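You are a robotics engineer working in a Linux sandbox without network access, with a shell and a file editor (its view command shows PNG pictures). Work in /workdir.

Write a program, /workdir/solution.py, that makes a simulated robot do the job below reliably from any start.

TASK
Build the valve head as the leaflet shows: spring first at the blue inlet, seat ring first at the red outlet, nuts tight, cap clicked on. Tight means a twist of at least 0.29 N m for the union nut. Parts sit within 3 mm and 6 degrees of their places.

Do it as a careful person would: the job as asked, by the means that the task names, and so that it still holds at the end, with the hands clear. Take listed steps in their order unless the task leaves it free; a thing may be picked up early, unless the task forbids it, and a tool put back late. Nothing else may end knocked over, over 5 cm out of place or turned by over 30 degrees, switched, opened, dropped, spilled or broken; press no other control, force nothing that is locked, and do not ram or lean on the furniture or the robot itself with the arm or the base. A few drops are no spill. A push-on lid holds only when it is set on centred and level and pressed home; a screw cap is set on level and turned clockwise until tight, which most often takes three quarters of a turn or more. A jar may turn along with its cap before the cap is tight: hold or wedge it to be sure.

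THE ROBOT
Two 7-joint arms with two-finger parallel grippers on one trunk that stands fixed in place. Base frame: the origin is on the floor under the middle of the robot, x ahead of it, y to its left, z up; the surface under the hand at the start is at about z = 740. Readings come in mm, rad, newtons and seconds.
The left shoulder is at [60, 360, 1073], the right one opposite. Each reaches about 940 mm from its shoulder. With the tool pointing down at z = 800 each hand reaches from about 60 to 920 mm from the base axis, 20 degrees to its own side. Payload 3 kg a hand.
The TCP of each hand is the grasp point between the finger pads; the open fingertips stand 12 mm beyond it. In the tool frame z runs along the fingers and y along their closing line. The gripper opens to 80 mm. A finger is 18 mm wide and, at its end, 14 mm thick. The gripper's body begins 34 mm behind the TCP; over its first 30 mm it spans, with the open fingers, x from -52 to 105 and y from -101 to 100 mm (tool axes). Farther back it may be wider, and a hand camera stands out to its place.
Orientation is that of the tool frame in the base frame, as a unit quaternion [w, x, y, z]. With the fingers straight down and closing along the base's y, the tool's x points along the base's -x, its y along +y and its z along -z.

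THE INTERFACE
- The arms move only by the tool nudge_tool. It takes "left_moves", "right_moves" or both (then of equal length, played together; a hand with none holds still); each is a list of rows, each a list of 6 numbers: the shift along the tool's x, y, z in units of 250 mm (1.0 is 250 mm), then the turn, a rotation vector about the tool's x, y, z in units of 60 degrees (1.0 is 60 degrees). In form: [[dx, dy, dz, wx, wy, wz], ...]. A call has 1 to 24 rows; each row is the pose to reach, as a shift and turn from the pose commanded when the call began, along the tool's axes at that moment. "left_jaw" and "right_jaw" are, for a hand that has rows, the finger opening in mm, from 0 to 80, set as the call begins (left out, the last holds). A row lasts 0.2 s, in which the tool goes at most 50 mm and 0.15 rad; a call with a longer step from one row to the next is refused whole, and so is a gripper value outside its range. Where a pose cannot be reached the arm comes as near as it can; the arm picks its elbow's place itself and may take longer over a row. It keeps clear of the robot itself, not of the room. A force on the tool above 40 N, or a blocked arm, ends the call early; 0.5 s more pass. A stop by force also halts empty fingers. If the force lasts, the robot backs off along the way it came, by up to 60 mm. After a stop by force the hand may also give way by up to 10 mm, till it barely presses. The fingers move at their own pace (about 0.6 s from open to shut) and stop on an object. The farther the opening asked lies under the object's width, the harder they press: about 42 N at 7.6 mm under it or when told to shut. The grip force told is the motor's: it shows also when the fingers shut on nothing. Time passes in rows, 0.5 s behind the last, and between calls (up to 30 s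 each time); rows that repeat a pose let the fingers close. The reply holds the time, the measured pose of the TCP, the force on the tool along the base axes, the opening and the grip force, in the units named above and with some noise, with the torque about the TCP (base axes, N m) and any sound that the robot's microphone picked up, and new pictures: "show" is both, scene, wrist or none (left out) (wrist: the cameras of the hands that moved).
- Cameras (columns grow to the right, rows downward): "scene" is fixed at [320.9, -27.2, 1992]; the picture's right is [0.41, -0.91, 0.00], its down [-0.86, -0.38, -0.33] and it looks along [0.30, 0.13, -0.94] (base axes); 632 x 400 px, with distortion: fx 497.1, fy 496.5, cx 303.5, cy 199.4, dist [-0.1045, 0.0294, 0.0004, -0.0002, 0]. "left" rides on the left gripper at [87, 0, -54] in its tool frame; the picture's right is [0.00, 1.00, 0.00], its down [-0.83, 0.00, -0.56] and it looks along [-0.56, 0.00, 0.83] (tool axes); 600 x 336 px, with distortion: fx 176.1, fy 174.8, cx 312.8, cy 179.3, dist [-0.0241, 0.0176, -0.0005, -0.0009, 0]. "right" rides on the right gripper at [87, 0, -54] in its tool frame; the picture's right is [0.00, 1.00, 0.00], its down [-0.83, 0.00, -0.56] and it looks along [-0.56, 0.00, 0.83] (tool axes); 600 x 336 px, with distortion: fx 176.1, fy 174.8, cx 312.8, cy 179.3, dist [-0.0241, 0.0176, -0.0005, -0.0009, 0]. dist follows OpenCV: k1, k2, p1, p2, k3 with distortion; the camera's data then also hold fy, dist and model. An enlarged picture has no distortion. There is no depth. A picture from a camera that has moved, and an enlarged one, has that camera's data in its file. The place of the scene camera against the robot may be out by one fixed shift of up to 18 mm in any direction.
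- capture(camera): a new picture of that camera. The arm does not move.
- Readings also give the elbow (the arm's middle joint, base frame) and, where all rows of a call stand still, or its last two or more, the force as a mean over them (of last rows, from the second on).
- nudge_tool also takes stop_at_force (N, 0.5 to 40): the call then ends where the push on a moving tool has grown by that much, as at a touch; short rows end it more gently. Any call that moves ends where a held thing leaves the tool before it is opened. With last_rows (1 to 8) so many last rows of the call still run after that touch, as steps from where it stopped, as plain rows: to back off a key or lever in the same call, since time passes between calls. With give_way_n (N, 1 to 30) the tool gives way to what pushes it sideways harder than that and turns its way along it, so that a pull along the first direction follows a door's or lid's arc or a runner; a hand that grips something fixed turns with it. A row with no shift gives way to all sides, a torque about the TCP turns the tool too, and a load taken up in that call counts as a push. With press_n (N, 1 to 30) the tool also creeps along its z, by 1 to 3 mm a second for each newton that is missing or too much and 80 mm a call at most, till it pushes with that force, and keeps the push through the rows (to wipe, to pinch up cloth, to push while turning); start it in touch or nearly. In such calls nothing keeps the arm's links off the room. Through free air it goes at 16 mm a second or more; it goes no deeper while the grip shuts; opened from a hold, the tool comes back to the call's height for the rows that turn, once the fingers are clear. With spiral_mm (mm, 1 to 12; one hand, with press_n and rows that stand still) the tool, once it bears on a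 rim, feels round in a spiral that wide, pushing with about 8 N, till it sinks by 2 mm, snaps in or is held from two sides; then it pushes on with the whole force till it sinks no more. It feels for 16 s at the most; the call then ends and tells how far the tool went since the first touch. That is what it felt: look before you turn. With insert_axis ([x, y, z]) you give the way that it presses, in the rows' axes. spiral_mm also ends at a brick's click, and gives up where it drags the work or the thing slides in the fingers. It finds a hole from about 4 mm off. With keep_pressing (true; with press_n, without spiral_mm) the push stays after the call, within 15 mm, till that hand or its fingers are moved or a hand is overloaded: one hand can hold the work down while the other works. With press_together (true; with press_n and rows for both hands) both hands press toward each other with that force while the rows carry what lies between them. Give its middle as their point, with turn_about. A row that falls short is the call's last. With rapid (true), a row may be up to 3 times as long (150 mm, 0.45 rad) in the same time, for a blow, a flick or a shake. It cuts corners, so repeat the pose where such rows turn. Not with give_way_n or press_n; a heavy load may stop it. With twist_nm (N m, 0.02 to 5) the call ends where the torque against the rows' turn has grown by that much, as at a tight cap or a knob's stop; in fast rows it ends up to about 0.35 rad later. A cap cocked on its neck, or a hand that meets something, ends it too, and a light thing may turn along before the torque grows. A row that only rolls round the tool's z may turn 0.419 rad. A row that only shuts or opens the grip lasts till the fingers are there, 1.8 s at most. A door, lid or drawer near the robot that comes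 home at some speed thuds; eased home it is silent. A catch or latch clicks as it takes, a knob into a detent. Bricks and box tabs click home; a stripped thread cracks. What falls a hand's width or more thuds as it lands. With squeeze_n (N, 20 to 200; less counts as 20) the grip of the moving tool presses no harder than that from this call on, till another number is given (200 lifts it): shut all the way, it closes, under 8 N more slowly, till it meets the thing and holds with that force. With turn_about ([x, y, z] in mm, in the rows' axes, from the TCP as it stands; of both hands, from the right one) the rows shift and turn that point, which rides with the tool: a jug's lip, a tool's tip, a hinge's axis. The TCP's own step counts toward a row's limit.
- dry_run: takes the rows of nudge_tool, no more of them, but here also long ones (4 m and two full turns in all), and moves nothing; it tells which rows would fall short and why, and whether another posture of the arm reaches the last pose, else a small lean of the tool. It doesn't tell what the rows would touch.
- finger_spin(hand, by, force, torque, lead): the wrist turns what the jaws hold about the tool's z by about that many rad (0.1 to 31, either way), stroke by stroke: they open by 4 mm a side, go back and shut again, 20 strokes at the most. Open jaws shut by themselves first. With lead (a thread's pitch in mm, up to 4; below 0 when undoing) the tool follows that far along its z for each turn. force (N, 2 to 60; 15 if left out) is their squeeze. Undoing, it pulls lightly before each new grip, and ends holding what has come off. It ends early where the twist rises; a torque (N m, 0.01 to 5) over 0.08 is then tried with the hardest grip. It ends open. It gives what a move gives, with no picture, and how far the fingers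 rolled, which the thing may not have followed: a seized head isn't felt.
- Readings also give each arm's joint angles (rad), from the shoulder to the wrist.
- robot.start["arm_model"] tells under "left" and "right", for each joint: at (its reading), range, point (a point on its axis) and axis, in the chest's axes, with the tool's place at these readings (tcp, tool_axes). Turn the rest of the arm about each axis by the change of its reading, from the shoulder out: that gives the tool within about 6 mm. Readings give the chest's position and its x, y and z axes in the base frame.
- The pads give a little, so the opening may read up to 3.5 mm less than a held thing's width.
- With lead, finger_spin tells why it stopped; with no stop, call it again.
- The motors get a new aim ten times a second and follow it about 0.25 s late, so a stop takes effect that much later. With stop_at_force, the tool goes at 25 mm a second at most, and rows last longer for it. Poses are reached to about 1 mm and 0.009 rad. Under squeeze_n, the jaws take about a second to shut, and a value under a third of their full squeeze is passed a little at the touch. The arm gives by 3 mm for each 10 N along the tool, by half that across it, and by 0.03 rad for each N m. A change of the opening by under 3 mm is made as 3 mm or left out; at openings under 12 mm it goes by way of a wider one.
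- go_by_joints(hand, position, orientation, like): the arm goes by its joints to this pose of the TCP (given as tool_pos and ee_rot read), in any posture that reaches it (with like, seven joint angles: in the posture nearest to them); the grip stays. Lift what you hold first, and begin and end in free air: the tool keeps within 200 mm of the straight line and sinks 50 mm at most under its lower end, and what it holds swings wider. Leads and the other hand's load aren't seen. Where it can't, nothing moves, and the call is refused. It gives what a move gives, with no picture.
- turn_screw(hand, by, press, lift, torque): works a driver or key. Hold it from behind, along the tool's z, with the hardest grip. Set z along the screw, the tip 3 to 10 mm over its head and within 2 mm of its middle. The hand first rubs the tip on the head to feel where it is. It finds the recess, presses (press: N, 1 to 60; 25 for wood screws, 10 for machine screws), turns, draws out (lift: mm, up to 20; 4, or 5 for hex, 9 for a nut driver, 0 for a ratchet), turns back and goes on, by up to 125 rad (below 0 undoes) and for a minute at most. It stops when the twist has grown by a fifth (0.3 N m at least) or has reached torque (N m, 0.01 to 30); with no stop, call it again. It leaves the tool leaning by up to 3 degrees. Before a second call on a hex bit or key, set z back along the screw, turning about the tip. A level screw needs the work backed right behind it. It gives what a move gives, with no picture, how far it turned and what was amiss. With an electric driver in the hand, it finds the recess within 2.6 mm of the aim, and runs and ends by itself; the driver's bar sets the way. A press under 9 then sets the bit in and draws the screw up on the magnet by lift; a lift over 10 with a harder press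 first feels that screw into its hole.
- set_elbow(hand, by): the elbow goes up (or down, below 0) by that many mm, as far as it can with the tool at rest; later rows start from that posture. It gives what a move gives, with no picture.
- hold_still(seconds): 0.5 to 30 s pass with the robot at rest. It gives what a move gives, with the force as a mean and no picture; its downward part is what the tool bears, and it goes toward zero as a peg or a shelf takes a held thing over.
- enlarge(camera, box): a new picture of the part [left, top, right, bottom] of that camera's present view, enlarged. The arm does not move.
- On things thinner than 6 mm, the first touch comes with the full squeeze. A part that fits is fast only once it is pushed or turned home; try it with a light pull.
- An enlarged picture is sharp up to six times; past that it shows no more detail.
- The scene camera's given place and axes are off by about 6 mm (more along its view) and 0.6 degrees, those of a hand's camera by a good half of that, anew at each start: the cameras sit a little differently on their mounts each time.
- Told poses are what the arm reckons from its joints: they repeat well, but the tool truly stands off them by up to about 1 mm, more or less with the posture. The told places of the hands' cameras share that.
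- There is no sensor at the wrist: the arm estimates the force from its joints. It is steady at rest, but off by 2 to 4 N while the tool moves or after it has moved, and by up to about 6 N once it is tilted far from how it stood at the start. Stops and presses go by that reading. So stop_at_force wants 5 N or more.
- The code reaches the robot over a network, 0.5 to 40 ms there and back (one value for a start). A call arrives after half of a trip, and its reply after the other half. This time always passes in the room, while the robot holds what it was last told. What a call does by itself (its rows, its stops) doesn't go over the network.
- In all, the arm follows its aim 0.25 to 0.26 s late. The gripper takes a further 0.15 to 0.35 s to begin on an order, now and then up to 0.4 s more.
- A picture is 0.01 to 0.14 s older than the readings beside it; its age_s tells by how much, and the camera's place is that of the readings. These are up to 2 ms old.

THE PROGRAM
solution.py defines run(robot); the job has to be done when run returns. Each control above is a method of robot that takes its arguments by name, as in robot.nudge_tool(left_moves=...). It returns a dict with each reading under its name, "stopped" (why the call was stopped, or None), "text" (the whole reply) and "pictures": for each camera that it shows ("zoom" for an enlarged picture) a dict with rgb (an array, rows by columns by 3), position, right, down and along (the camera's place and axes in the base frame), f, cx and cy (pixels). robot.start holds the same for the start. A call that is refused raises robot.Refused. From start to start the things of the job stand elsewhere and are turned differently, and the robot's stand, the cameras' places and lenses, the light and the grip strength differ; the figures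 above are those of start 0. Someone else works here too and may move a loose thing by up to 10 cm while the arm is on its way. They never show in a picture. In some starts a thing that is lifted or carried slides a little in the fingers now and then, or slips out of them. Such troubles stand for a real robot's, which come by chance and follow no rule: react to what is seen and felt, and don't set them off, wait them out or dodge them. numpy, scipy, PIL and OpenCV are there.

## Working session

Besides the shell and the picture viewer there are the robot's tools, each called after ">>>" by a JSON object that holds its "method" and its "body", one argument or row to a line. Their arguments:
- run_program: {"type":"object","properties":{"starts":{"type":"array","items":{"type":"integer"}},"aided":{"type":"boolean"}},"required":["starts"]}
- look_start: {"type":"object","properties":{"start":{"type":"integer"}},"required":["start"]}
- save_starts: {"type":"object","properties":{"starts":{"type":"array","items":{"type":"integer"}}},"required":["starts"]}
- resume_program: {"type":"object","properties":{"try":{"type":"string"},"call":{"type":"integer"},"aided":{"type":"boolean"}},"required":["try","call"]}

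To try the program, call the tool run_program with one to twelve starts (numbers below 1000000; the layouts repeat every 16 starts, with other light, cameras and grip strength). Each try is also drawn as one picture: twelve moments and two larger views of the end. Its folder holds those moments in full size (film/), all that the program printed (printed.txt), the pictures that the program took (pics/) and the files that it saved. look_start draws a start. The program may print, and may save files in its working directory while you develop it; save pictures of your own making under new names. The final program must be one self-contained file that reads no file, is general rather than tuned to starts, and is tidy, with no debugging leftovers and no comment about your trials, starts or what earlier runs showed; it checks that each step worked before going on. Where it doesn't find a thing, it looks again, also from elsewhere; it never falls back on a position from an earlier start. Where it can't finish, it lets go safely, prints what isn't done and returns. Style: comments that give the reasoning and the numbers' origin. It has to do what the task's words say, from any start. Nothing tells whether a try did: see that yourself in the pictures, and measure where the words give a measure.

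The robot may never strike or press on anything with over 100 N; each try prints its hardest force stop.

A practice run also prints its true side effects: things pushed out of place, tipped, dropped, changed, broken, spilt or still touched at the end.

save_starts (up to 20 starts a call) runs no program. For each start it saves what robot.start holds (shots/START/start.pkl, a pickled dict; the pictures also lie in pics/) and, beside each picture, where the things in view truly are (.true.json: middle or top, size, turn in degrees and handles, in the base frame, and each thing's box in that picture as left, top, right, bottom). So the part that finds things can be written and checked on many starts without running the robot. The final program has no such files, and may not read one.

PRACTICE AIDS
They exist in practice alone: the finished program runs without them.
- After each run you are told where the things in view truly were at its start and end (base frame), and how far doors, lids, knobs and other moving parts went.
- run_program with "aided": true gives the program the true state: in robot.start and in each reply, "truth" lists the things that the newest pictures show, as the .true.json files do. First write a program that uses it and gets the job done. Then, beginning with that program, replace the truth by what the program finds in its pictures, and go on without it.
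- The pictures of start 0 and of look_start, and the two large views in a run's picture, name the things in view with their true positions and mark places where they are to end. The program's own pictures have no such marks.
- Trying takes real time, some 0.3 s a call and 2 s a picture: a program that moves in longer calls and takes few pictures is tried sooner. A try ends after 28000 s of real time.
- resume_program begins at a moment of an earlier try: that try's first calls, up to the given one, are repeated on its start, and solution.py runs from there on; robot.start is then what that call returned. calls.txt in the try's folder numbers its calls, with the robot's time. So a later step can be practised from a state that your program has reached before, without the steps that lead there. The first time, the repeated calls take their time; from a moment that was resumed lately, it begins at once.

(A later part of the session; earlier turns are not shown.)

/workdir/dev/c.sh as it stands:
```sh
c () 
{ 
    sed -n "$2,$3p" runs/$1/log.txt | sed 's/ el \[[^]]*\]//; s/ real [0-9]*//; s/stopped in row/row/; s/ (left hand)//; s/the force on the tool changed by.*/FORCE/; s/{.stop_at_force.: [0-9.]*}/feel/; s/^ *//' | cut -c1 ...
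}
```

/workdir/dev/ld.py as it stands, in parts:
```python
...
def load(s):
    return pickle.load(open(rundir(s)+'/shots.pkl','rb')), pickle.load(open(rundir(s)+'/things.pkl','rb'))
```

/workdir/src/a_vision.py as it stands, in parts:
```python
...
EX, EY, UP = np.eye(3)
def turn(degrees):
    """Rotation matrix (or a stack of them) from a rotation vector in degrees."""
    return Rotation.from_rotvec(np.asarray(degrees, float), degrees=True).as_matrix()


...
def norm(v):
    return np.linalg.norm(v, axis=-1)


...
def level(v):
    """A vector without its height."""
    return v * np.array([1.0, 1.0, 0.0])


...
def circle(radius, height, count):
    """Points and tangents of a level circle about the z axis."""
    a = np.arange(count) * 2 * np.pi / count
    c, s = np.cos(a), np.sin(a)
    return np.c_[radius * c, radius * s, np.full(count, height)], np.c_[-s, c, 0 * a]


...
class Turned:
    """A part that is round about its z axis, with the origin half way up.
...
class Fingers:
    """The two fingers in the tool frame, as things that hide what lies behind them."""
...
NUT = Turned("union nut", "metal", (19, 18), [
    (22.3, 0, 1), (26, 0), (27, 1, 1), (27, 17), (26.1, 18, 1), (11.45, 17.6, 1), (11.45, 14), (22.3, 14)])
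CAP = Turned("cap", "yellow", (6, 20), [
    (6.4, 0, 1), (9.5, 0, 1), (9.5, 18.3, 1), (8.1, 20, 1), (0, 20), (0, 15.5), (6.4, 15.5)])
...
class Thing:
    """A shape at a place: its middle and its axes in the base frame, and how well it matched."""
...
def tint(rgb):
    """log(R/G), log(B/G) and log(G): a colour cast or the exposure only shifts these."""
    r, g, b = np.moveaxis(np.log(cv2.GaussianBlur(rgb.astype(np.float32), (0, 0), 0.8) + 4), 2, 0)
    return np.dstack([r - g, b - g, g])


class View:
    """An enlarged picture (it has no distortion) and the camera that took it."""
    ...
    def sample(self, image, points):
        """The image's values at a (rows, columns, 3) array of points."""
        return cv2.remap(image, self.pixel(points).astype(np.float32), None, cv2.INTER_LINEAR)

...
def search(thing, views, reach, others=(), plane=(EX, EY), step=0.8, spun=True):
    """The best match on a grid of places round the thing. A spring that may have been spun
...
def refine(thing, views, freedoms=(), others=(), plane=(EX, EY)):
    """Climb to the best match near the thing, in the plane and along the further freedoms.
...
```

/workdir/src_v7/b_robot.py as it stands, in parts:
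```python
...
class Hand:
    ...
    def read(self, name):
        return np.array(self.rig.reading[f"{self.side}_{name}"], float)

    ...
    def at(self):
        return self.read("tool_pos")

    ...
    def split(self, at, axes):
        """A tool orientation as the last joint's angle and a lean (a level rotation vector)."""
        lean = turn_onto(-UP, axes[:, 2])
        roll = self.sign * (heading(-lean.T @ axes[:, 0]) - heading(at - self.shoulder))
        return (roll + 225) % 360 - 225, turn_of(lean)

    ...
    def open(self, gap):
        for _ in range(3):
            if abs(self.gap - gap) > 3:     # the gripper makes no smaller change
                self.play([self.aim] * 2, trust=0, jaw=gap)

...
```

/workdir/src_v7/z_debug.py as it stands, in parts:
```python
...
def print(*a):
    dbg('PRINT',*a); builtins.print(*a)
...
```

```bash
cd /workdir; . dev/c.sh; n=$(grep -n "fit \['cap" runs/056_start1608/log.txt | head -1 | cut -d: -f1); grep -n "PRINT" runs/056_start1608/log.txt | head -5; m=$(grep -n "did not go" runs/056_start1608/log.txt | head -1 | cut -d: -f1); c 056_start1608 $((m-50)) $((m+45)); grep -n "mount\|  top" runs/056_start1608/log.txt
```

```text
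403:PRINT Trying again: there was no room to take the gasket.
1089:PRINT Trying again: the cap slipped out of the fingers.
1193:PRINT Trying again: the cap did not go into the red port.
1207:PRINT Trying again: the cap did not go into the red port.
1221:PRINT Trying again: the cap did not go into the red port.
mv l t=1137.3 n=2 {'squeeze_n': 20, 'left_jaw': 0.0} p=[881.6, 212.3, 757.6] gap 18.2/18.7 F [-0.6, 1.0, 1.6] Tz -0.01 
fit#151 [close_on] cap at [887.4, 212.4, 750.2] tilt 0.2 score 0.40 col 1.00 | err [3.4, 0.4, 0.2] tilt 180
load [-2.92, 0.08, 8.97] gap 18.2
> set_down [] call 844
mv l t=1139.0 n=5  p=[881.6, 212.8, 837.8] gap 18.2/18.4 F [3.5, -0.7, 0.4] Tz -0.01 
mv l t=1140.3 n=4  p=[881.6, 212.8, 837.5] gap 18.2/18.7 F [3.2, -0.8, 0.2] Tz -0.01 
fit#152 [check_load] cap at [887.4, 213.0, 829.9] tilt 4.0 score 0.51 col 1.00 | err [3.4, 0.0, -0.1] tilt 180
load [-2.79, 0.21, 9.13] False
mv l t=1143.0 n=9  p=[787.0, 227.3, 806.7] gap 18.2/18.9 F [1.3, -0.2, 0.0] Tz -0.09 
mv l t=1143.8 n=1  p=[786.9, 227.3, 806.6] gap 18.2/18.9 F [1.7, -0.4, 0.8] Tz -0.04 
LEAN 24 roll 10 True joints [22.0, 48.0, -12.0, 98.0, 12.0, 12.0, 4.0]
mv l t=1145.4 n=5  p=[781.7, 227.7, 782.5] gap 18.2/18.6 F [1.5, -0.7, 0.7] Tz 0.1 
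LEAN 24 roll 10 True joints [22.0, 50.0, -11.0, 98.0, 12.0, 10.0, 4.0]
mv l t=1147.0 n=5 feel p=[781.7, 227.8, 763.8] gap 18.2/18.8 F [2.0, -1.3, 0.7] Tz 0.27 
mv l t=1148.3 n=4 feel p=[781.9, 227.9, 757.9] gap 18.2/19.4 F [1.9, -1.9, 2.7] Tz 0.33 
mv l t=1149.4 n=2 {'left_jaw': 27.2} p=[782.0, 228.0, 757.0] gap 27.3/0.0 F [2.5, 0.1, -0.1] Tz 0.22 
mv l t=1150.7 n=4  p=[781.8, 228.1, 770.7] gap 27.3/0.1 F [2.2, 2.3, -0.4] Tz -0.08 
> pick ['cap'] call 855
> locate ['cap'] call 855
> plan [] call 855
grip left [788.1, 228.0, 758.2] yaw -10 pitch 0 lack 0.0
mv l t=1152.3 n=2  p=[781.8, 228.0, 784.7] gap 27.3/0.0 F [1.5, 0.4, -0.1] Tz -0.02 
mv l t=1154.4 n=8  p=[788.1, 227.6, 813.3] gap 27.3/0.1 F [0.6, 3.7, -2.0] Tz -0.22 
mv l t=1155.8 n=2 {'left_jaw': 40.2} p=[788.1, 227.6, 813.3] gap 40.3/0.0 F [0.5, 3.3, -2.1] Tz -0.22 
> examine [] call 858
fit#153 [examine] cap at [786.9, 227.9, 750.2] tilt 0.0 score 0.83 col 1.00 | err [0.9, -0.1, 0.2] tilt 180
> plan [] call 859
grip left [786.9, 227.9, 758.2] yaw -10 pitch 0 lack 0.0
mv l t=1157.3 n=2  p=[786.6, 228.1, 813.3] gap 40.3/0.0 F [2.7, 1.0, -2.4] Tz -0.17 
mv l t=1160.0 n=11 feel p=[786.9, 228.1, 768.3] gap 40.3/0.1 F [1.7, 0.0, -1.1] Tz 0.07 
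mv l t=1162.0 n=7 feel p=[786.9, 228.0, 758.1] gap 40.3/0.1 F [0.6, 0.4, -1.3] Tz 0.08 
> close_on [] call 862
mv l t=1163.9 n=2 {'squeeze_n': 20, 'left_jaw': 0.0} p=[787.0, 228.1, 758.1] gap 18.2/19.6 F [1.9, 0.1, -1.6] Tz 0.09 
fit#154 [close_on] cap at [787.1, 228.0, 750.2] tilt 0.3 score 0.70 col 1.00 | err [1.1, 0.0, 0.2] tilt 180
load [-0.17, -0.08, 7.9] gap 18.2
> insert ['cap', 'red'] call 864
mv l t=1165.0 n=2  p=[787.3, 227.8, 768.0] gap 18.2/18.8 F [2.9, -0.8, -0.8] Tz -0.19 
mv l t=1167.3 n=9  p=[736.6, 82.2, 800.4] gap 18.2/19.3 F [1.6, -0.3, -1.5] Tz 0.15 
mv l t=1169.7 n=9  p=[691.9, -45.4, 887.1] gap 18.2/19.2 F [-0.2, -0.5, -0.8] Tz 0.17 
mv l t=1171.0 n=4  p=[686.4, -63.8, 899.3] gap 18.2/18.8 F [-0.7, -0.9, 0.0] Tz 0.03 
fit#155 [check_load] cap at [686.9, -63.6, 891.8] tilt 0.6 score 0.57 col 1.00 | err [1.9, 0.4, 0.8] tilt 179
load [-0.17, 0.12, 7.9] True
fit#156 [align] union nut at [687.1, -64.1, 807.2] tilt 0.0 score 0.59 col 1.00 | err [0.1, 0.9, 0.2] tilt 0
fit#157 [align] nozzle at [687.2, -64.2, 831.2] tilt 0.4 score 0.75 col 0.00 | err [0.2, 0.8, 0.2] tilt 0
mv l t=1172.2 n=2  p=[686.4, -63.8, 899.4] gap 18.2/19.3 F [-0.6, -0.9, -0.2] Tz 0.04 
mv l t=1173.7 n=5 feel p=[687.2, -64.1, 879.7] gap 18.2/19.0 F [0.8, 0.3, -0.6] Tz 0.28 
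fit#158 [check_load] cap at [687.6, -64.3, 872.1] tilt 0.6 score 0.58 col 1.00 | err [1.6, -0.3, 0.1] tilt 179
load [-0.17, 0.02, 7.9] True
mv l t=1175.4 n=9 feel p=[687.2, -64.5, 876.3] gap 18.2/19.3 F [0.3, -0.9, -0.4] Tz 0.23 ["row 5: FORCE
mv l t=1176.6 n=8 feel p=[687.3, -64.5, 876.3] gap 18.2/19.7 F [-0.2, -1.8, -0.6] Tz 0.25 ["row 4: FORCE
PRINT Trying again: the cap did not go into the red port.
> insert ['cap', 'red'] call 875
mv l t=1177.7 n=2  p=[687.1, -64.3, 897.7] gap 18.2/18.9 F [0.1, -1.3, -2.4] Tz 0.12 
mv l t=1179.2 n=5  p=[687.2, -64.2, 897.8] gap 18.2/18.8 F [0.5, -1.6, -2.5] Tz 0.11 
fit#159 [check_load] cap at [687.5, -64.0, 890.1] tilt 1.8 score 0.56 col 1.00 | err [1.5, 0.0, 0.1] tilt 179
load [-0.17, 0.13, 7.9] True
fit#160 [align] union nut at [687.0, -64.2, 807.2] tilt 0.0 score 0.58 col 1.00 | err [-0.0, 0.8, 0.2] tilt 0
fit#161 [align] nozzle at [687.2, -64.3, 831.2] tilt 0.2 score 0.74 col 0.00 | err [0.2, 0.7, 0.2] tilt 0
mv l t=1180.3 n=2  p=[687.2, -64.2, 897.8] gap 18.2/19.0 F [0.4, -1.7, -2.6] Tz 0.11 
mv l t=1181.9 n=5 feel p=[687.3, -64.2, 879.5] gap 18.2/18.8 F [0.7, -1.4, 0.7] Tz 0.16 
fit#162 [check_load] cap at [687.7, -63.9, 871.8] tilt 0.6 score 0.56 col 1.00 | err [1.7, 0.1, 0.8] tilt 179
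load [-0.17, 0.23, 7.9] True
mv l t=1183.6 n=9 feel p=[687.7, -64.4, 876.5] gap 18.2/19.0 F [1.8, -0.2, -0.3] Tz 0.09 ["row 5: FORCE
mv l t=1184.9 n=8 feel p=[687.7, -64.3, 876.5] gap 18.2/18.8 F [1.8, -0.7, 0.6] Tz 0.09 ["row 4: FORCE
PRINT Trying again: the cap did not go into the red port.
> insert ['cap', 'red'] call 884
mv l t=1185.9 n=2  p=[687.2, -64.3, 898.0] gap 18.2/19.4 F [2.9, -1.4, -0.9] Tz 0.13 
mv l t=1187.4 n=5  p=[686.7, -64.8, 897.8] gap 18.2/19.0 F [1.9, -1.9, -0.8] Tz 0.12 
fit#163 [check_load] cap at [687.1, -64.6, 890.1] tilt 0.4 score 0.52 col 1.00 | err [2.1, 0.4, 0.1] tilt 179
load [-0.17, 0.23, 7.9] True
fit#164 [align] union nut at [687.1, -64.1, 807.2] tilt 0.0 score 0.59 col 1.00 | err [0.1, 0.9, 0.2] tilt 0
fit#165 [align] nozzle at [687.2, -64.2, 831.2] tilt 0.3 score 0.74 col 0.00 | err [0.2, 0.8, 0.2] tilt 0
mv l t=1188.6 n=2  p=[686.7, -64.8, 897.7] gap 18.2/19.1 F [2.0, -1.9, -0.8] Tz 0.13 
mv l t=1190.1 n=5 feel p=[687.1, -64.3, 878.7] gap 18.2/19.0 F [3.2, -0.7, -1.7] Tz 0.11 
fit#166 [check_load] cap at [687.4, -64.0, 870.9] tilt 1.4 score 0.52 col 1.00 | err [1.4, 0.0, -0.1] tilt 179
load [-0.17, 0.29, 7.9] True
mv l t=1191.7 n=9 feel p=[687.0, -64.6, 876.6] gap 18.2/19.3 F [2.2, -1.0, 0.3] Tz 0.13 ["row 5: FORCE
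mv l t=1192.9 n=8 feel p=[687.1, -64.7, 876.6] gap 18.2/19.0 F [1.8, -0.7, 0.7] Tz 0.11 ["row 4: FORCE
PRINT Trying again: the cap did not go into the red port.
> insert ['cap', 'red'] call 893
mv l t=1194.0 n=2  p=[686.7, -63.9, 897.5] gap 18.2/19.1 F [1.2, 1.4, -2.2] Tz 0.02 
mv l t=1195.5 n=5  p=[687.2, -64.5, 897.8] gap 18.2/19.0 F [1.9, 0.4, -1.0] Tz 0.02 
fit#167 [check_load] cap at [687.6, -64.0, 890.1] tilt 1.7 score 0.52 col 1.00 | err [1.6, 0.0, 0.1] tilt 179
load [-0.17, 0.43, 7.9] True
fit#168 [align] union nut at [687.1, -64.1, 807.2] tilt 0.0 score 0.59 col 1.00 | err [0.1, 0.9, 0.2] tilt 0
fit#169 [align] nozzle at [687.4, -64.2, 831.2] tilt 0.1 score 0.75 col 0.00 | err [0.4, 0.8, 0.2] tilt 0
mv l t=1196.7 n=2  p=[687.2, -64.4, 897.8] gap 18.2/20.0 F [1.8, 0.4, -1.1] Tz 0.01 
mv l t=1198.2 n=5 feel p=[686.6, -64.4, 878.8] gap 18.2/19.2 F [0.7, 0.8, 0.9] Tz 0.12 
fit#170 [check_load] cap at [687.2, -64.0, 871.4] tilt 1.3 score 0.50 col 1.00 | err [1.2, -0.0, 0.4] tilt 179
load [-0.17, 0.45, 7.9] True
mv l t=1199.9 n=9 feel p=[687.2, -65.1, 876.6] gap 18.2/19.2 F [2.9, 0.8, -1.1] Tz 0.1 ["row 6: FORCE
mv l t=1201.2 n=8 feel p=[687.5, -64.9, 876.6] gap 18.2/18.8 F [2.8, 0.9, -0.6] Tz 0.14 ["row 4: FORCE
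PRINT Trying again: the cap did not go into the red port.
> insert ['cap', 'red'] call 902
mv l t=1202.2 n=2  p=[686.8, -64.2, 897.1] gap 18.2/19.0 F [0.0, 0.2, -1.4] Tz 0.13 
mv l t=1203.7 n=5  p=[687.0, -64.3, 898.1] gap 18.2/18.9 F [-0.3, 1.5, -1.4] Tz 0.1 
66:  mount [1.15, 2.22, 0.08, 0.17, 0.19, -0.0] mark [596.21, -48.81, 805.96]
71:  top 740.2
86:  mount [1.15, 2.36, -0.07, 0.17, 0.19, -0.0] mark [596.22, -48.82, 806.2]
```

```bash
cd /workdir; . dev/c.sh; m=$(grep -n "cap did not go" runs/056_start1609/log.txt | head -1 | cut -d: -f1); c 056_start1609 $((m-25)) $((m+22)); echo; m=$(grep -n "tail did not go" runs/056_start1609/log.txt | head -1 | cut -d: -f1); c 056_start1609 $((m-16)) $((m+16)); cat dev/tiles.py
```

```text
mv l t=1114.9 n=2  p=[693.3, 417.7, 812.4] gap 40.7/0.1 F [-2.5, -1.3, -1.3] Tz -0.17 
mv l t=1117.4 n=10 feel p=[693.4, 417.8, 768.2] gap 40.7/0.0 F [-2.4, -0.8, 0.7] Tz -0.09 
mv l t=1119.3 n=7 feel p=[693.9, 418.1, 757.5] gap 40.7/0.1 F [-2.4, -0.7, 0.5] Tz -0.01 
> close_on [] call 844
mv l t=1121.2 n=2 {'squeeze_n': 20, 'left_jaw': 0.0} p=[693.9, 418.2, 757.6] gap 18.2/18.9 F [-2.5, -0.7, 0.5] Tz 0.01 
fit#148 [close_on] cap at [693.7, 417.4, 750.2] tilt 0.1 score 0.81 col 1.00 | err [-0.3, -0.6, 0.2] tilt 0
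load [-0.54, 0.57, 7.4] gap 18.2
> insert ['cap', 'red'] call 846
mv l t=1122.9 n=5  p=[693.4, 417.9, 837.4] gap 18.2/17.8 F [-1.2, -1.5, -0.6] Tz -0.1 
mv l t=1125.3 n=9  p=[639.8, 353.1, 782.6] gap 18.2/18.6 F [-1.8, -1.5, -1.3] Tz -0.01 
mv l t=1127.6 n=9  p=[580.3, 281.2, 781.1] gap 18.2/18.3 F [-3.4, -2.6, -0.8] Tz -0.11 
mv tuck t=1128.8 p=[580.2, 281.5, 780.9] q [20.0, 28.0, -10.0] like [19.0, 30.0, -5.0] 
mv l t=1131.1 n=9  p=[520.1, 208.9, 880.1] gap 18.2/18.4 F [-2.0, -0.3, -1.1] Tz 0.0 
mv tuck t=1132.3 p=[520.2, 208.6, 880.4] q [24.0, 8.0, -5.0] like [21.0, 9.0, -0.0] 
mv l t=1134.6 n=9  p=[480.0, 160.3, 897.6] gap 18.2/18.5 F [-1.8, -1.1, 0.1] Tz -0.06 
fit#149 [check_load] cap at [481.0, 160.6, 890.8] tilt 1.1 score 0.60 col 0.88 | err [-0.0, 0.6, 0.8] tilt 0
load [-0.54, 0.37, 7.4] True
fit#150 [align] union nut at [481.8, 161.2, 807.2] tilt 0.0 score 0.50 col 1.00 | err [0.8, 0.2, 0.2] tilt 0
fit#151 [align] nozzle at [482.3, 161.3, 831.2] tilt 0.4 score 0.66 col 0.00 | err [0.3, 0.3, 0.2] tilt 0
mv l t=1135.7 n=2  p=[482.1, 161.8, 897.5] gap 18.2/18.3 F [-2.3, -0.9, 0.0] Tz -0.22 
mv l t=1137.2 n=5 feel p=[481.8, 161.1, 878.9] gap 18.2/18.4 F [-2.3, -0.5, 1.0] Tz -0.02 
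fit#152 [check_load] cap at [482.8, 161.4, 872.2] tilt 0.9 score 0.63 col 0.88 | err [-0.2, 0.4, 0.2] tilt 0
load [-0.54, 0.3, 7.4] True
mv l t=1138.6 n=9 feel p=[481.7, 161.2, 874.6] gap 18.2/18.0 F [-2.3, -0.8, 1.0] Tz -0.05 ["row 4: FORCE
mv l t=1139.7 n=7 feel p=[481.6, 161.2, 874.4] gap 18.2/18.5 F [-3.1, -0.9, 1.2] Tz 0.03 ["row 3: FORCE
PRINT Trying again: the cap did not go into the red port.
> insert ['cap', 'red'] call 860
mv l t=1140.7 n=2  p=[481.7, 161.4, 897.3] gap 18.2/18.3 F [-2.1, -0.7, 0.3] Tz -0.12 
mv l t=1142.2 n=5  p=[482.1, 160.2, 897.3] gap 18.2/18.8 F [-2.5, -0.3, 0.3] Tz -0.18 
fit#153 [check_load] cap at [483.0, 160.5, 890.4] tilt 0.7 score 0.64 col 0.88 | err [-0.0, 0.5, 0.4] tilt 0
load [-0.54, 0.19, 7.4] True
fit#154 [align] union nut at [481.6, 161.2, 807.2] tilt 0.0 score 0.50 col 1.00 | err [0.6, 0.2, 0.2] tilt 0
fit#155 [align] nozzle at [482.3, 161.3, 831.2] tilt 0.3 score 0.70 col 0.00 | err [0.3, 0.3, 0.2] tilt 0
mv l t=1143.3 n=2  p=[481.8, 161.0, 897.3] gap 18.2/18.7 F [-2.8, -0.6, 0.3] Tz -0.13 
mv l t=1144.8 n=5 feel p=[482.0, 160.6, 878.4] gap 18.2/18.3 F [-3.4, -1.6, 0.4] Tz -0.11 
fit#156 [check_load] cap at [483.0, 161.2, 871.7] tilt 0.8 score 0.65 col 0.88 | err [-0.0, 0.2, 0.7] tilt 0
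load [-0.54, 0.3, 7.4] True
mv l t=1146.4 n=9 feel p=[481.8, 160.7, 873.6] gap 18.2/18.6 F [-3.1, -1.6, -0.2] Tz -0.06 ["row 5: FORCE
mv l t=1148.3 n=7 feel p=[481.3, 160.7, 863.8] gap 18.2/19.1 F [-3.1, -1.6, 1.1] Tz -0.2 
mv l t=1149.6 n=2 {'left_jaw': 27.2} p=[482.3, 161.4, 863.5] gap 27.4/0.0 F [-2.9, -2.5, 1.1] Tz -0.15 
mv l t=1150.9 n=4  p=[481.9, 161.3, 877.9] gap 27.4/0.1 F [-3.0, -0.9, -1.2] Tz -0.11 
> confirm ['cap red'] call 871
> inspect ['cap red'] call 871
mv l t=1152.0 n=2  p=[482.0, 161.2, 880.3] gap 27.4/0.0 F [-2.7, -1.2, -1.0] Tz -0.07 
mv l t=1153.5 n=5  p=[505.3, 164.1, 908.1] gap 27.4/0.0 F [-1.6, -0.4, -0.9] Tz -0.12 
fit#157 [inspect] cap at [481.8, 161.3, 854.0] tilt 0.6 score 0.83 col 1.00 | err [0.8, 0.3, 0.0] tilt 0
> click [] call 874
mv l t=1155.2 n=5  p=[481.7, 160.7, 887.2] gap 27.4/0.1 F [-0.6, -0.2, 0.1] Tz -0.03 

fit#111 [close_on] hose tail at [649.2, 72.0, 762.7] tilt 0.1 score 0.59 col 1.00 | err [0.2, 0.0, 0.7] tilt 0
load [0.14, 0.27, 11.0] gap 20.1
> insert ['hose tail', 'blue'] call 344
mv l t=462.3 n=2  p=[649.7, 71.5, 783.7] gap 20.1/18.8 F [-3.7, -0.7, -1.1] Tz -0.03 
mv tuck t=463.4 p=[649.5, 72.0, 783.6] q [34.0, 43.0, -8.0] like [36.0, 43.0, -11.0] 
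mv l t=465.7 n=9  p=[611.5, 127.1, 783.9] gap 20.1/17.9 F [-3.0, -3.2, -2.1] Tz 0.04 
mv tuck t=466.7 p=[611.5, 127.1, 784.1] q [30.0, 35.0, -6.0] like [33.0, 35.0, -11.0] 
mv l t=469.1 n=9  p=[577.1, 177.5, 849.6] gap 20.1/18.4 F [-3.8, -1.7, -1.6] Tz 0.05 
mv tuck t=470.0 p=[577.2, 177.4, 849.6] q [27.0, 21.0, -7.0] like [26.0, 21.0, -8.0] 
mv l t=471.5 n=5  p=[568.6, 189.7, 881.5] gap 20.1/18.0 F [-1.5, -2.2, -2.4] Tz -0.04 
TILTED ('red gasket', (569.0, 190.0, 809.0)) 18
fit#112 [check_load] hose tail at [569.2, 189.5, 870.1] tilt 0.3 score 0.65 col 0.89 | err [0.2, -0.5, 0.1] tilt 0
load [0.14, 0.35, 11.0] True
fit#113 [align] port at [568.7, 188.9, 773.2] tilt 0.0 score 0.61 col 0.00 
mv l t=472.6 n=2  p=[567.8, 189.1, 882.1] gap 20.1/18.6 F [-1.4, -2.2, -2.4] Tz -0.01 
mv l t=475.1 n=9 feel p=[568.6, 189.4, 844.0] gap 20.1/18.5 F [-3.0, -2.3, 0.2] Tz 0.05 ["row 9: FORCE
PRINT Trying again: the hose tail did not go into the blue port.
> insert ['hose tail', 'blue'] call 355
mv l t=476.3 n=3  p=[568.7, 189.6, 881.3] gap 20.1/18.5 F [-1.5, -0.9, -1.8] Tz -0.11 
mv l t=477.8 n=5  p=[568.6, 189.5, 881.3] gap 20.1/17.9 F [-1.5, -0.9, -1.7] Tz -0.1 
TILTED ('red gasket', (570.0, 190.0, 807.0)) 12
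TILTED ('seat ring', (568.0, 189.0, 798.0)) 12
fit#114 [check_load] hose tail at [569.0, 189.5, 870.0] tilt 0.2 score 0.65 col 0.89 | err [0.0, -0.5, 0.0] tilt 0
load [0.14, 0.28, 11.0] True
fit#115 [align] port at [568.7, 188.9, 773.2] tilt 0.0 score 0.64 col 0.00 
mv l t=478.8 n=2  p=[568.6, 189.5, 881.3] gap 20.1/18.0 F [-1.6, -0.9, -1.7] Tz -0.11 
mv l t=481.1 n=9 feel p=[568.1, 189.0, 842.7] gap 20.1/18.1 F [-1.7, -1.0, 0.1] Tz -0.05 
fit#116 [check_load] hose tail at [568.9, 188.8, 831.1] tilt 0.4 score 0.65 col 0.89 | err [-0.1, -0.2, 0.1] tilt 0
load [0.14, 0.41, 11.0] True
mv l t=482.6 n=4 feel p=[568.7, 189.0, 838.4] gap 20.1/18.5 F [-1.2, -0.8, 0.7] Tz -0.05 ["row 4: FORCE
mv l t=483.4 n=2 feel p=[568.7, 188.9, 838.3] gap 20.1/18.8 F [-1.4, -0.7, 3.3] Tz -0.06 
mv l t=484.8 n=2 {'left_jaw': 29.1} p=[568.7, 188.7, 836.4] gap 29.3/0.0 F [-1.0, -1.2, 0.8] Tz -0.07 
mv l t=486.1 n=4  p=[568.5, 188.9, 850.9] gap 29.3/0.1 F [-2.2, -0.5, -1.5] Tz -0.03 
# tiles.py out run:idx ...   (crops from the sheets)
import sys,cv2,numpy as np
T=[]
for a in sys.argv[1:]:
    r,ii=a.split(':')
    for i in map(int,ii.split(',')):
        im=cv2.imread(f'/workdir/runs/{r}/sheet{i//36}.jpg'); k=i%36
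        T.append(im[k//6*300:k//6*300+300,k%6*300:k%6*300+300])
c=min(5,len(T)); T+=[T[0]*0]*(-len(T)%c)
cv2.imwrite('/tmp/t.jpg',np.vstack([np.hstack(T[i:i+c]) for i in range(0,len(T),c)]))
```

```bash
cd /workdir; . dev/c.sh; grep -n "TILTED" runs/056_start1609/log.txt | head -20; n=$(grep -n "insert \['seat ring', 'blue" runs/056_start1609/log.txt | head -1 | cut -d: -f1); c 056_start1609 $n $((n+22)); n=$(grep -n "insert \['gasket', 'blue" runs/056_start1609/log.txt | head -1 | cut -d: -f1); c 056_start1609 $((n+4)) $((n+34));  python dev/tiles.py 056_start1608:149,150,151,153,154 056_start1609:146,147,148,149,152; c 056_start1608 1075 1140 | grep -v "^mv\|^try"
```

```text
313:  TILTED ('seat ring', (569.0, 189.0, 800.0)) 23
456:  TILTED ('red gasket', (570.0, 190.0, 809.0)) 18
457:  TILTED ('seat ring', (568.0, 189.0, 800.0)) 18
545:  TILTED ('red gasket', (569.0, 190.0, 809.0)) 18
555:  TILTED ('red gasket', (570.0, 190.0, 807.0)) 12
556:  TILTED ('seat ring', (568.0, 189.0, 798.0)) 12
601:  TILTED ('filling nozzle', (768.0, 452.0, 801.0)) 10
> insert ['seat ring', 'blue'] call 192
mv l t=263.6 n=3  p=[718.2, 287.7, 785.1] gap 28.9/17.4 F [-0.5, -0.5, -0.9] Tz 0.04 
mv l t=265.9 n=9  p=[647.6, 241.5, 785.7] gap 28.9/17.7 F [-2.0, -0.3, 0.3] Tz 0.04 
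mv tuck t=266.9 p=[647.4, 241.8, 785.2] q [18.0, 35.0, -6.0] like [21.0, 35.0, -12.0] 
mv l t=269.2 n=9  p=[584.3, 200.5, 836.0] gap 28.9/17.0 F [-0.4, -1.0, -0.2] Tz 0.08 
mv tuck t=270.3 p=[584.2, 200.4, 836.0] q [26.0, 23.0, -8.0] like [24.0, 23.0, -9.0] 
mv l t=271.8 n=5  p=[568.6, 189.8, 868.2] gap 28.9/18.0 F [-3.2, -0.4, -0.6] Tz -0.08 
fit#66 [check_load] seat ring at [568.6, 189.6, 853.7] tilt 0.6 score 0.69 col 0.28 | err [-0.4, -0.4, -0.3] tilt 0
load [-0.52, 0.35, 14.0] True
fit#67 [align] port at [568.8, 189.2, 773.2] tilt 0.0 score 0.65 col 0.00 
mv l t=272.9 n=2  p=[569.1, 190.0, 868.1] gap 28.9/18.1 F [-3.2, -0.5, -0.5] Tz -0.08 
mv l t=275.2 n=9 feel p=[569.5, 190.1, 829.1] gap 28.9/17.8 F [-1.5, -1.2, 0.2] Tz -0.01 
fit#68 [check_load] seat ring at [569.5, 189.7, 814.6] tilt 0.8 score 0.64 col 0.28 | err [-0.5, -0.3, -0.4] tilt 0
load [-0.52, 0.32, 14.0] True
mv l t=277.1 n=7 feel p=[569.4, 189.8, 819.1] gap 28.9/17.5 F [-3.2, -1.2, 3.0] Tz 0.04 
mv l t=278.3 n=2 {'left_jaw': 37.9} p=[569.1, 190.1, 818.4] gap 38.0/0.0 F [-2.5, -0.9, 0.6] Tz 0.0 
mv l t=279.6 n=4  p=[569.1, 190.1, 832.4] gap 38.0/0.0 F [-2.9, -0.2, -0.3] Tz 0.07 
> confirm ['seat ring blue'] call 206
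> inspect ['seat ring blue'] call 206
mv l t=281.8 n=8  p=[499.4, 152.3, 876.5] gap 38.0/0.1 F [-1.2, -0.3, -0.1] Tz -0.02 
TILTED ('seat ring', (569.0, 189.0, 800.0)) 23
fit#69 [inspect] port at [568.4, 189.0, 773.2] tilt 0.0 score 0.64 col 0.85 
fit#70 [inspect] seat ring at [566.5, 187.4, 793.2] tilt 0.0 score 0.53 col 1.00 | err [-2.5, -1.6, -6.8] tilt 23
mv tuck t=387.4 p=[592.9, 193.5, 828.5] q [22.0, 25.0, -5.0] like [26.0, 25.0, -10.0] 
mv l t=389.1 n=6  p=[568.6, 190.0, 860.5] gap 24.3/3.3 F [-1.3, -1.0, -0.9] Tz 0.07 
fit#91 [check_load] gasket at [568.6, 189.8, 849.5] tilt 1.0 score 0.57 col 1.00 | err [-0.4, -0.2, -0.5] tilt 0
load [-0.56, 0.3, 10.38] True
fit#92 [align] port at [568.7, 189.4, 773.2] tilt 0.0 score 0.56 col 0.00 
mv l t=390.1 n=2  p=[568.6, 190.0, 860.5] gap 24.3/2.4 F [-1.3, -1.1, -0.9] Tz 0.08 
mv l t=392.4 n=9 feel p=[569.0, 189.7, 821.4] gap 24.3/2.9 F [-3.5, -0.1, -0.2] Tz -0.02 
fit#93 [check_load] gasket at [568.7, 189.7, 810.7] tilt 5.8 score 0.50 col 1.00 | err [-1.3, -0.3, -0.3] tilt 7
load [-0.56, 0.09, 10.38] True
mv l t=393.6 n=3 feel p=[569.3, 189.9, 819.3] gap 24.3/3.3 F [-3.0, -0.5, 1.1] Tz 0.02 
mv l t=394.9 n=2 {'left_jaw': 46.0} p=[569.1, 189.9, 818.4] gap 45.6/0.0 F [-2.9, -1.0, -0.3] Tz 0.06 
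mv l t=396.2 n=4  p=[569.3, 189.9, 832.5] gap 45.6/0.1 F [-3.0, -1.8, -1.7] Tz -0.02 
> confirm ['gasket blue'] call 296
> inspect ['gasket blue'] call 296
mv tuck t=397.2 p=[569.3, 190.3, 832.5] q [24.0, 21.0, -6.0] like [26.0, 21.0, -8.0] 
mv l t=399.3 n=8  p=[499.6, 152.4, 876.3] gap 45.6/0.0 F [-2.0, -0.8, -0.1] Tz 0.02 
TILTED ('red gasket', (570.0, 190.0, 809.0)) 18
TILTED ('seat ring', (568.0, 189.0, 800.0)) 18
fit#94 [inspect] port at [568.6, 188.9, 773.2] tilt 0.0 score 0.39 col 0.73 
fit#95 [inspect] gasket at [568.8, 189.2, 802.2] tilt 0.0 score 0.38 col 1.00 | err [-1.2, -0.8, -6.8] tilt 18
> inspect ['gasket blue'] call 299
mv l t=401.8 n=9  p=[565.8, 110.7, 877.0] gap 45.6/0.0 F [-3.1, -0.5, -0.6] Tz -0.02 
mv l t=402.9 n=3  p=[565.9, 110.7, 877.1] gap 45.6/0.0 F [-2.9, -0.6, -0.8] Tz -0.07 
fit#96 [inspect] port at [568.7, 188.9, 773.2] tilt 0.0 score 0.44 col 0.74 
fit#97 [inspect] gasket at [569.4, 189.4, 802.2] tilt 0.0 score 0.38 col 1.00 | err [-0.6, -0.6, -6.8] tilt 18
> inspect ['gasket blue'] call 302
mv l t=405.4 n=9  p=[511.3, 156.7, 877.1] gap 45.6/0.1 F [-1.5, 0.7, -0.3] Tz 0.0 
mv l t=407.1 n=6  p=[492.2, 171.4, 877.0] gap 45.6/0.1 F [-2.6, -0.6, -1.0] Tz -0.01 
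fit#98 [inspect] port at [568.2, 189.0, 773.2] tilt 0.0 score 0.42 col 0.92 
fit#99 [inspect] gasket at [568.7, 189.0, 802.2] tilt 0.0 score 0.40 col 1.00 | err [-1.3, -1.0, -6.8] tilt 18
> fit ['gasket red'] call 305
grip left [839.9, 219.2, 758.0] yaw -10 pitch 10 lack 0.0
> close_on [] call 781
fit#148 [close_on] cap at [842.6, 219.4, 750.2] tilt 0.0 score 0.63 col 0.25 | err [0.6, 0.4, 0.2] tilt 0
load [-1.04, 0.69, 8.32] gap 18.2
> set_down [] call 783
fit#149 [check_load] cap at [842.4, 219.6, 764.6] tilt 0.3 score 0.62 col 0.25 | err [1.4, 0.6, -0.4] tilt 0
load [-1.18, 0.42, 8.14] False
PRINT Trying again: the cap slipped out of the fingers.
> pick ['cap'] call 787
> locate ['cap'] call 787
> survey [] call 787
strays [[740.0, -110.0], [744.0, -60.0], [904.0, 218.0]]
> plan [] call 833
grip left [879.9, 213.0, 757.5] yaw 0 pitch 20 lack 0.0
> examine [] call 838
fit#150 [examine] cap at [885.9, 212.6, 750.2] tilt 0.0 score 0.83 col 1.00 | err [1.9, 0.6, 0.2] tilt 180
> plan [] call 839
grip left [881.8, 212.6, 757.5] yaw 0 pitch 20 lack 0.0
```

View /tmp/t.jpg

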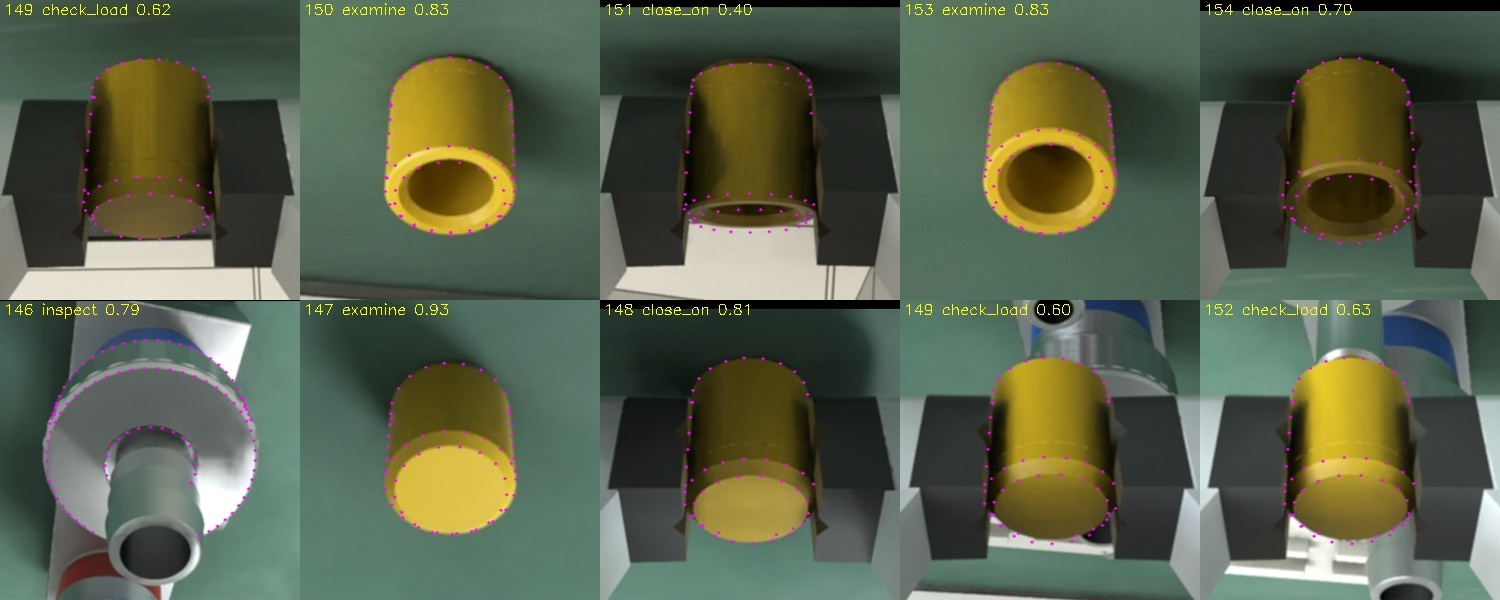

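```bash
cd /workdir; ls dev; head -c 1500 dev/x6.py; echo; grep -l "rec.pkl" dev/*.py; ls runs/*/rec.pkl | wc -l; df -h . | tail -1
```

```text
base.py
base2.py
c.sh
cal6.npy
ctx.sh
e.py
e1.py
e10.py
e11.py
e12.py
e13.py
e14.py
e2.py
e3.py
e4.py
e5.py
e6.py
e7.py
e8.py
e9.py
far.py
far2.py
fk.py
g1.py
g2.py
g3.py
g4.py
gaskets.pkl
geo.py
gk1.py
gk2.py
hk.py
hx.py
hx2.py
ld.py
mont.py
raw.py
rk.py
rk2.py
rk3.py
rk4.py
slips.py
st.py
t1.py
t2.py
t3.py
t4.py
t5.py
tiles.py
tw.py
tw2.py
vis0.py
vt.py
x1.py
x10.py
x2.py
x3.py
x4.py
x5.py
x6.py
x7.py
x8.py
x9.py


# drop experiment: let parts fall (over the body, or tilted over the mat) and recover them
def run(robot):
    global _job
    _job=j=Job(robot); rng=np.random.default_rng(int(abs(robot.start['left_tool_pos'][0])*10)+SEED)
    def ready(shape):
        for _ in range(12):
            try:
                if not j.hand.load: j.pick(shape)
                if j.ready: return True
                j.set_down()
            except Mishap as m:
                dbg('PRINT  M:',m)
                if _<5: print(' M:',str(m)[-38:])
        return False
    try:
        j.begin()
        for shape in SHAPES(rng):
            j.steps.sort(key=lambda s:s.shape is not shape); j.bad_grips=[]; j.mistaken=[]; TW[:]=[]; j.clearance=10
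            if not ready(shape): print('could not pick',shape.name); break
            twins=j.bench.listed(shape)
            h=j.hand; a,b=(s[0].top for s in j.bench.stacks.values()); mode=rng.random()<OVER_BODY
            if mode:
                for _ in range(100):
                    c=(a+b)/2+unit(b-a)*rng.uniform(-80,80)+np.cross(UP,unit(b-a))*rng.uniform(-36,36)
                    if min(norm(c-a),norm(c-b))>16: break
                ax=posture(0); j.travel(c+UP*30-ax@h.load.foot,ax)
            else:
                j.set_down(); t=j.bench.loose[-1]
                ready(shape); twins=j.bench.listed(shape); pitch=rng.choice([-62,-50])
                ax=next((p for p in (posture(y,pitch) for y in rng.permutation(np.arange(-180,180,10))) if j.attains(l
dev/rk2.py
dev/rk3.py
105
/dev/vda        252G   12G   70G  14% /
```

```bash
cd /workdir; cat dev/rk3.py | head -40; cat dev/ld.py; tail -c 1300 dev/x6.py; grep -l "tilt 1[78][0-9]" runs/*/log.txt | xargs grep -c "\(cap\|nut\) at.*| err.*tilt 1[78][0-9]" | grep -v ":0"
```

```text
exec(open('rk2.py').read().split("for run,X")[0])
def model(X,Y,r0=-9.7,r1=34.7,s0=47.3,s1=91.7,c0=-37.8,c1=-80.8,zr=754,zc=752,hl=106.6):
    L=rect(X-30,X+30,Y-hl,Y+hl,745.5)
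    for x in(-9,9):
        for a,b in((r0,r1),(s0,s1)): L+=rect(X+x-2.35,X+x+2.35,Y+a,Y+b,zr)
    for c in(c0,c1):
        for k in(8.9,5.9): p,a=circle(k,zc,20); L.append((p+[X,Y+c,0],a))
    return L
out=[]
for run,X,Y in (('025_start11',737,41.3),('025_start10',787,41.3),('025_start7',737,90),('025_start6',737,41.3),('025_start14',837,90),('025_start4',737,41.3)):
    rec=pickle.load(open(f'/workdir/runs/{run}/rec.pkl','rb'))
    g=[r for r in rec if r['shape']=='gasket' and r['ctx']=='examine' and r['end'][0][0]>700]
    V=[recview(r) for r in g[1:9]]
    (X,Y),s=fit(model,[X,Y],pics(run,13)[1:],[]); 
    (X2,Y2),s2=fit(model,[X,Y],V,[]); print(run,X,Y,s,X2,Y2,s2)
    print(fit(lambda *a:model(X2,Y2,*a),[-9.7,34.7,47.3,91.7,-37.8,-80.8,754,752,106.6],V,[]))
    v=V[0]; im=cv2.resize(v.rgb,None,fx=1.5,fy=1.5)
    for u in v.pixel(M(model(X2,Y2)).p): cv2.circle(im,tuple(np.round((u*1.5+.25)*16).astype(int)),20,(255,0,255),-1,cv2.LINE_AA,4)
    out.append(cv2.resize(im,(900,498)))
cv2.imwrite('/tmp/t.jpg',np.hstack([np.vstack(out[:3]),np.vstack(out[3:])])[...,::-1])
import pickle,glob,numpy as np
def rundir(s): return f'/workdir/runs/{"018" if s<8 else "019"}_start{s}'
def load(s):
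    return pickle.load(open(rundir(s)+'/shots.pkl','rb')), pickle.load(open(rundir(s)+'/things.pkl','rb'))
(np.arange(-180,180,10))) if j.attains(level(t.at)+UP*800,p)),posture(0))
                j.travel(level(t.at)+UP*rng.uniform(790,830),ax)
            h.play([h.aim]*3,jaw=h.gap+20); h.load=None; j.forget(shape,h.at); TW[:]=twins
            j.view(level(h.at)+UP*760,posture(0),300,10,150)
            print('DROP',shape.name,'body' if mode else 'mat',_r(h.at,0),[(t['centre'],t['tilt']) for t in _truth if t['name']==_NM[shape.name] and not any(norm(o.at-t['centre'])<8 for o in twins)])
            n=_mycall.n
            try: ok=ready(shape)
            except Failure as f: ok=False; print(' F:',f)
            TW[:]=[]; print(' ->',ok,_mycall.n-n,'calls')
            if j.hand.load: j.attempt(j.set_down,3)
            if not ok: j.steps=[s for s in j.steps if s.shape is not shape]; j.bench.loose=[o for o in j.bench.loose if o.shape is not shape]
    except Exception: print(traceback.format_exc()[-1200:])
    _save()
SEED=1; OVER_BODY=0.65; TW=[]
_listed=Bench.listed; _take=Job.take_stock
def _ts(self,views):
    Bench.listed=_listed; _take(self,views)
    Bench.listed=lambda b,shape:[t for t in _listed(b,shape) if not any(norm(level(t.at-o.at))<12 for o in TW)]
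Job.take_stock=_ts
def SHAPES(rng): return [[NOZZLE,TAIL,CAP,SPRING,RING,NUT,GASKET][i] for i in rng.permutation(7)[:5]]
runs/033_start1/log.txt:25
runs/033_start2/log.txt:3
runs/033_start9/log.txt:19
runs/034_start4/log.txt:6
runs/034_start6/log.txt:3
runs/034_start8/log.txt:3
runs/036_start12/log.txt:3
runs/036_start14/log.txt:6
runs/036_start8/log.txt:3
runs/056_start1608/log.txt:50
```

```bash
cd /workdir; grep -n "def recview" -A8 dev/rk2.py; cat > dev/flip.py <<'EOF'
import pickle,glob,sys,os
exec(open('/workdir/src/a_vision.py').read())
def recview(r):
    d=r['view']; v=View.__new__(View); v.rgb=cv2.imdecode(d['rgb'],-1); v.f,v.middle,v.eye,v.axes,v.told,v.mat=d['f'],d['middle'],d['eye'],d['axes'],d['told'],d['mat']; v.fields={}
    v.fingers=Thing(Fingers(d['fingers'][0]),*d['fingers'][1:]); return v
SH={'cap':CAP,'union nut':NUT}
out=[]; ims=[]
for f in sorted(glob.glob('/workdir/runs/0[345]*/rec.pkl')):
    try: rec=pickle.load(open(f,'rb'))
    except Exception: continue
    for r in rec:
        if r['shape'] in SH and r['ctx']=='examine' and r['truth'] and (r['truth']['tilt']<3 or r['truth']['tilt']>177) and abs(r['truth']['centre'][2]-749.5)<2 and norm(r['end'][0]-r['truth']['centre'])<4:
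            v=recview(r); S=[]
            for ax in (np.eye(3),turn(180*EX)):
                t=Thing(SH[r['shape']],level(r['end'][0])+UP*(740.2+SH[r['shape']].height/2),ax); S.append(refine(search(t,[v],4),[v]).score)
            out.append((r['shape'],r['truth']['tilt']>90,*S,f.split('/')[3]))
for s in SH:
    for fl in (False,True):
        o=[x for x in out if x[0]==s and x[1]==fl]; d=np.array([x[2]-x[3] for x in o])
        print(s,'flipped' if fl else 'upright',len(o),'up-flip',np.round(np.sort(d)[[0,1,2,len(d)//2,-3,-2,-1]],2) if len(d)>2 else d, [(round(x[2],2),round(x[3],2),x[4]) for x in o] if fl else '')
EOF
python dev/flip.py
```

```text
cap upright 88 up-flip [0.12 0.14 0.16 0.22 0.28 0.29 0.31] 
cap flipped 7 up-flip [-0.1  -0.05 -0.02 -0.02 -0.    0.01  0.06] [(0.89, 0.83, '033_start2'), (0.84, 0.86, '034_start6'), (0.79, 0.89, '034_start8'), (0.85, 0.89, '036_start12'), (0.88, 0.87, '036_start8'), (0.83, 0.83, '056_start1608'), (0.83, 0.85, '056_start1608')]
union nut upright 150 up-flip [0.21 0.22 0.22 0.35 0.49 0.49 0.5 ] 
union nut flipped 25 up-flip [-0.33 -0.27 -0.24 -0.16 -0.04 -0.03 -0.01] [(0.36, 0.56, '033_start1'), (0.46, 0.49, '033_start1'), (0.48, 0.5, '033_start1'), (0.42, 0.57, '033_start1'), (0.45, 0.63, '033_start1'), (0.34, 0.61, '033_start1'), (0.45, 0.6, '033_start1'), (0.43, 0.61, '033_start1'), (0.37, 0.61, '033_start1'), (0.41, 0.61, '033_start9'), (0.36, 0.58, '033_start9'), (0.46, 0.5, '033_start9'), (0.39, 0.55, '033_start9'), (0.44, 0.6, '033_start9'), (0.44, 0.5, '033_start9'), (0.39, 0.58, '033_start9'), (0.45, 0.57, '033_start9'), (0.43, 0.5, '033_start9'), (0.38, 0.57, '033_start9'), (0.44, 0.57, '034_start4'), (0.44, 0.49, '034_start4'), (0.39, 0.49, '034_start4'), (0.32, 0.48, '036_start14'), (0.37, 0.57, '036_start14'),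 (0.3, 0.63, '036_start14')]
```

```bash
cd /workdir; cat > dev/flip2.py <<'EOF'
exec(open('/workdir/dev/flip.py').read().split('SH=')[0])
SH={'cap':CAP,'union nut':NUT}
MOUTH={s:Turned(s.name,s.colour,s.face,[(s.section[0][0],0),(s.radius,0),(s.radius,1),(s.section[0][0],1,1)]) for s in SH.values()}
out=[]
for f in sorted(glob.glob('/workdir/runs/0[345]*/rec.pkl')):
    try: rec=pickle.load(open(f,'rb'))
    except Exception: continue
    for r in rec:
        if r['shape'] in SH and r['ctx']=='examine' and r['truth'] and (r['truth']['tilt']<3 or r['truth']['tilt']>177) and abs(r['truth']['centre'][2]-749.5)<2 and norm(r['end'][0]-r['truth']['centre'])<4:
            v=recview(r); s=SH[r['shape']]
            t=Thing(s,level(r['end'][0])+UP*(740.2+s.height/2)); t=refine(search(t,[v],14),[v])
            m=search(Thing(MOUTH[s],t.top-UP/2),[v],2,step=0.4).score
            g=tint(v.rgb)[...,2].copy(); R=s.section[0][0]
            a,b=(v.sample(g,(t.top+circle(k,0,24)[0])[None]).mean() for k in (R-2,R+1.3))
            out.append((r['shape'],r['truth']['tilt']>90,m,a-b))
for s in SH:
    for fl in (False,True):
        for k in (2,3):
            d=np.array([x[k] for x in out if x[0]==s and x[1]==fl])
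            print(s,'flipped' if fl else 'upright',len(d),['circle','dark'][k-2],np.round(np.sort(d)[[0,1,2,len(d)//2,-3,-2,-1]],2))
EOF
python dev/flip2.py
```

```text
cap upright 88 circle [0.25 0.27 0.27 0.31 0.35 0.35 0.36]
cap upright 88 dark [-0.02 -0.01 -0.01  0.01  0.04  0.04  0.04]
cap flipped 7 circle [0.47 0.79 0.83 0.85 0.87 0.87 0.88]
cap flipped 7 dark [-0.7  -0.55 -0.51 -0.46 -0.35 -0.35 -0.32]
union nut upright 150 circle [0.   0.   0.   0.01 0.06 0.07 0.08]
union nut upright 150 dark [-0.01 -0.01 -0.01  0.    0.03  0.03  0.03]
union nut flipped 25 circle [0.6  0.62 0.62 0.72 0.83 0.85 0.86]
union nut flipped 25 dark [-0.57 -0.53 -0.49 -0.26 -0.07 -0.05 -0.04]
```

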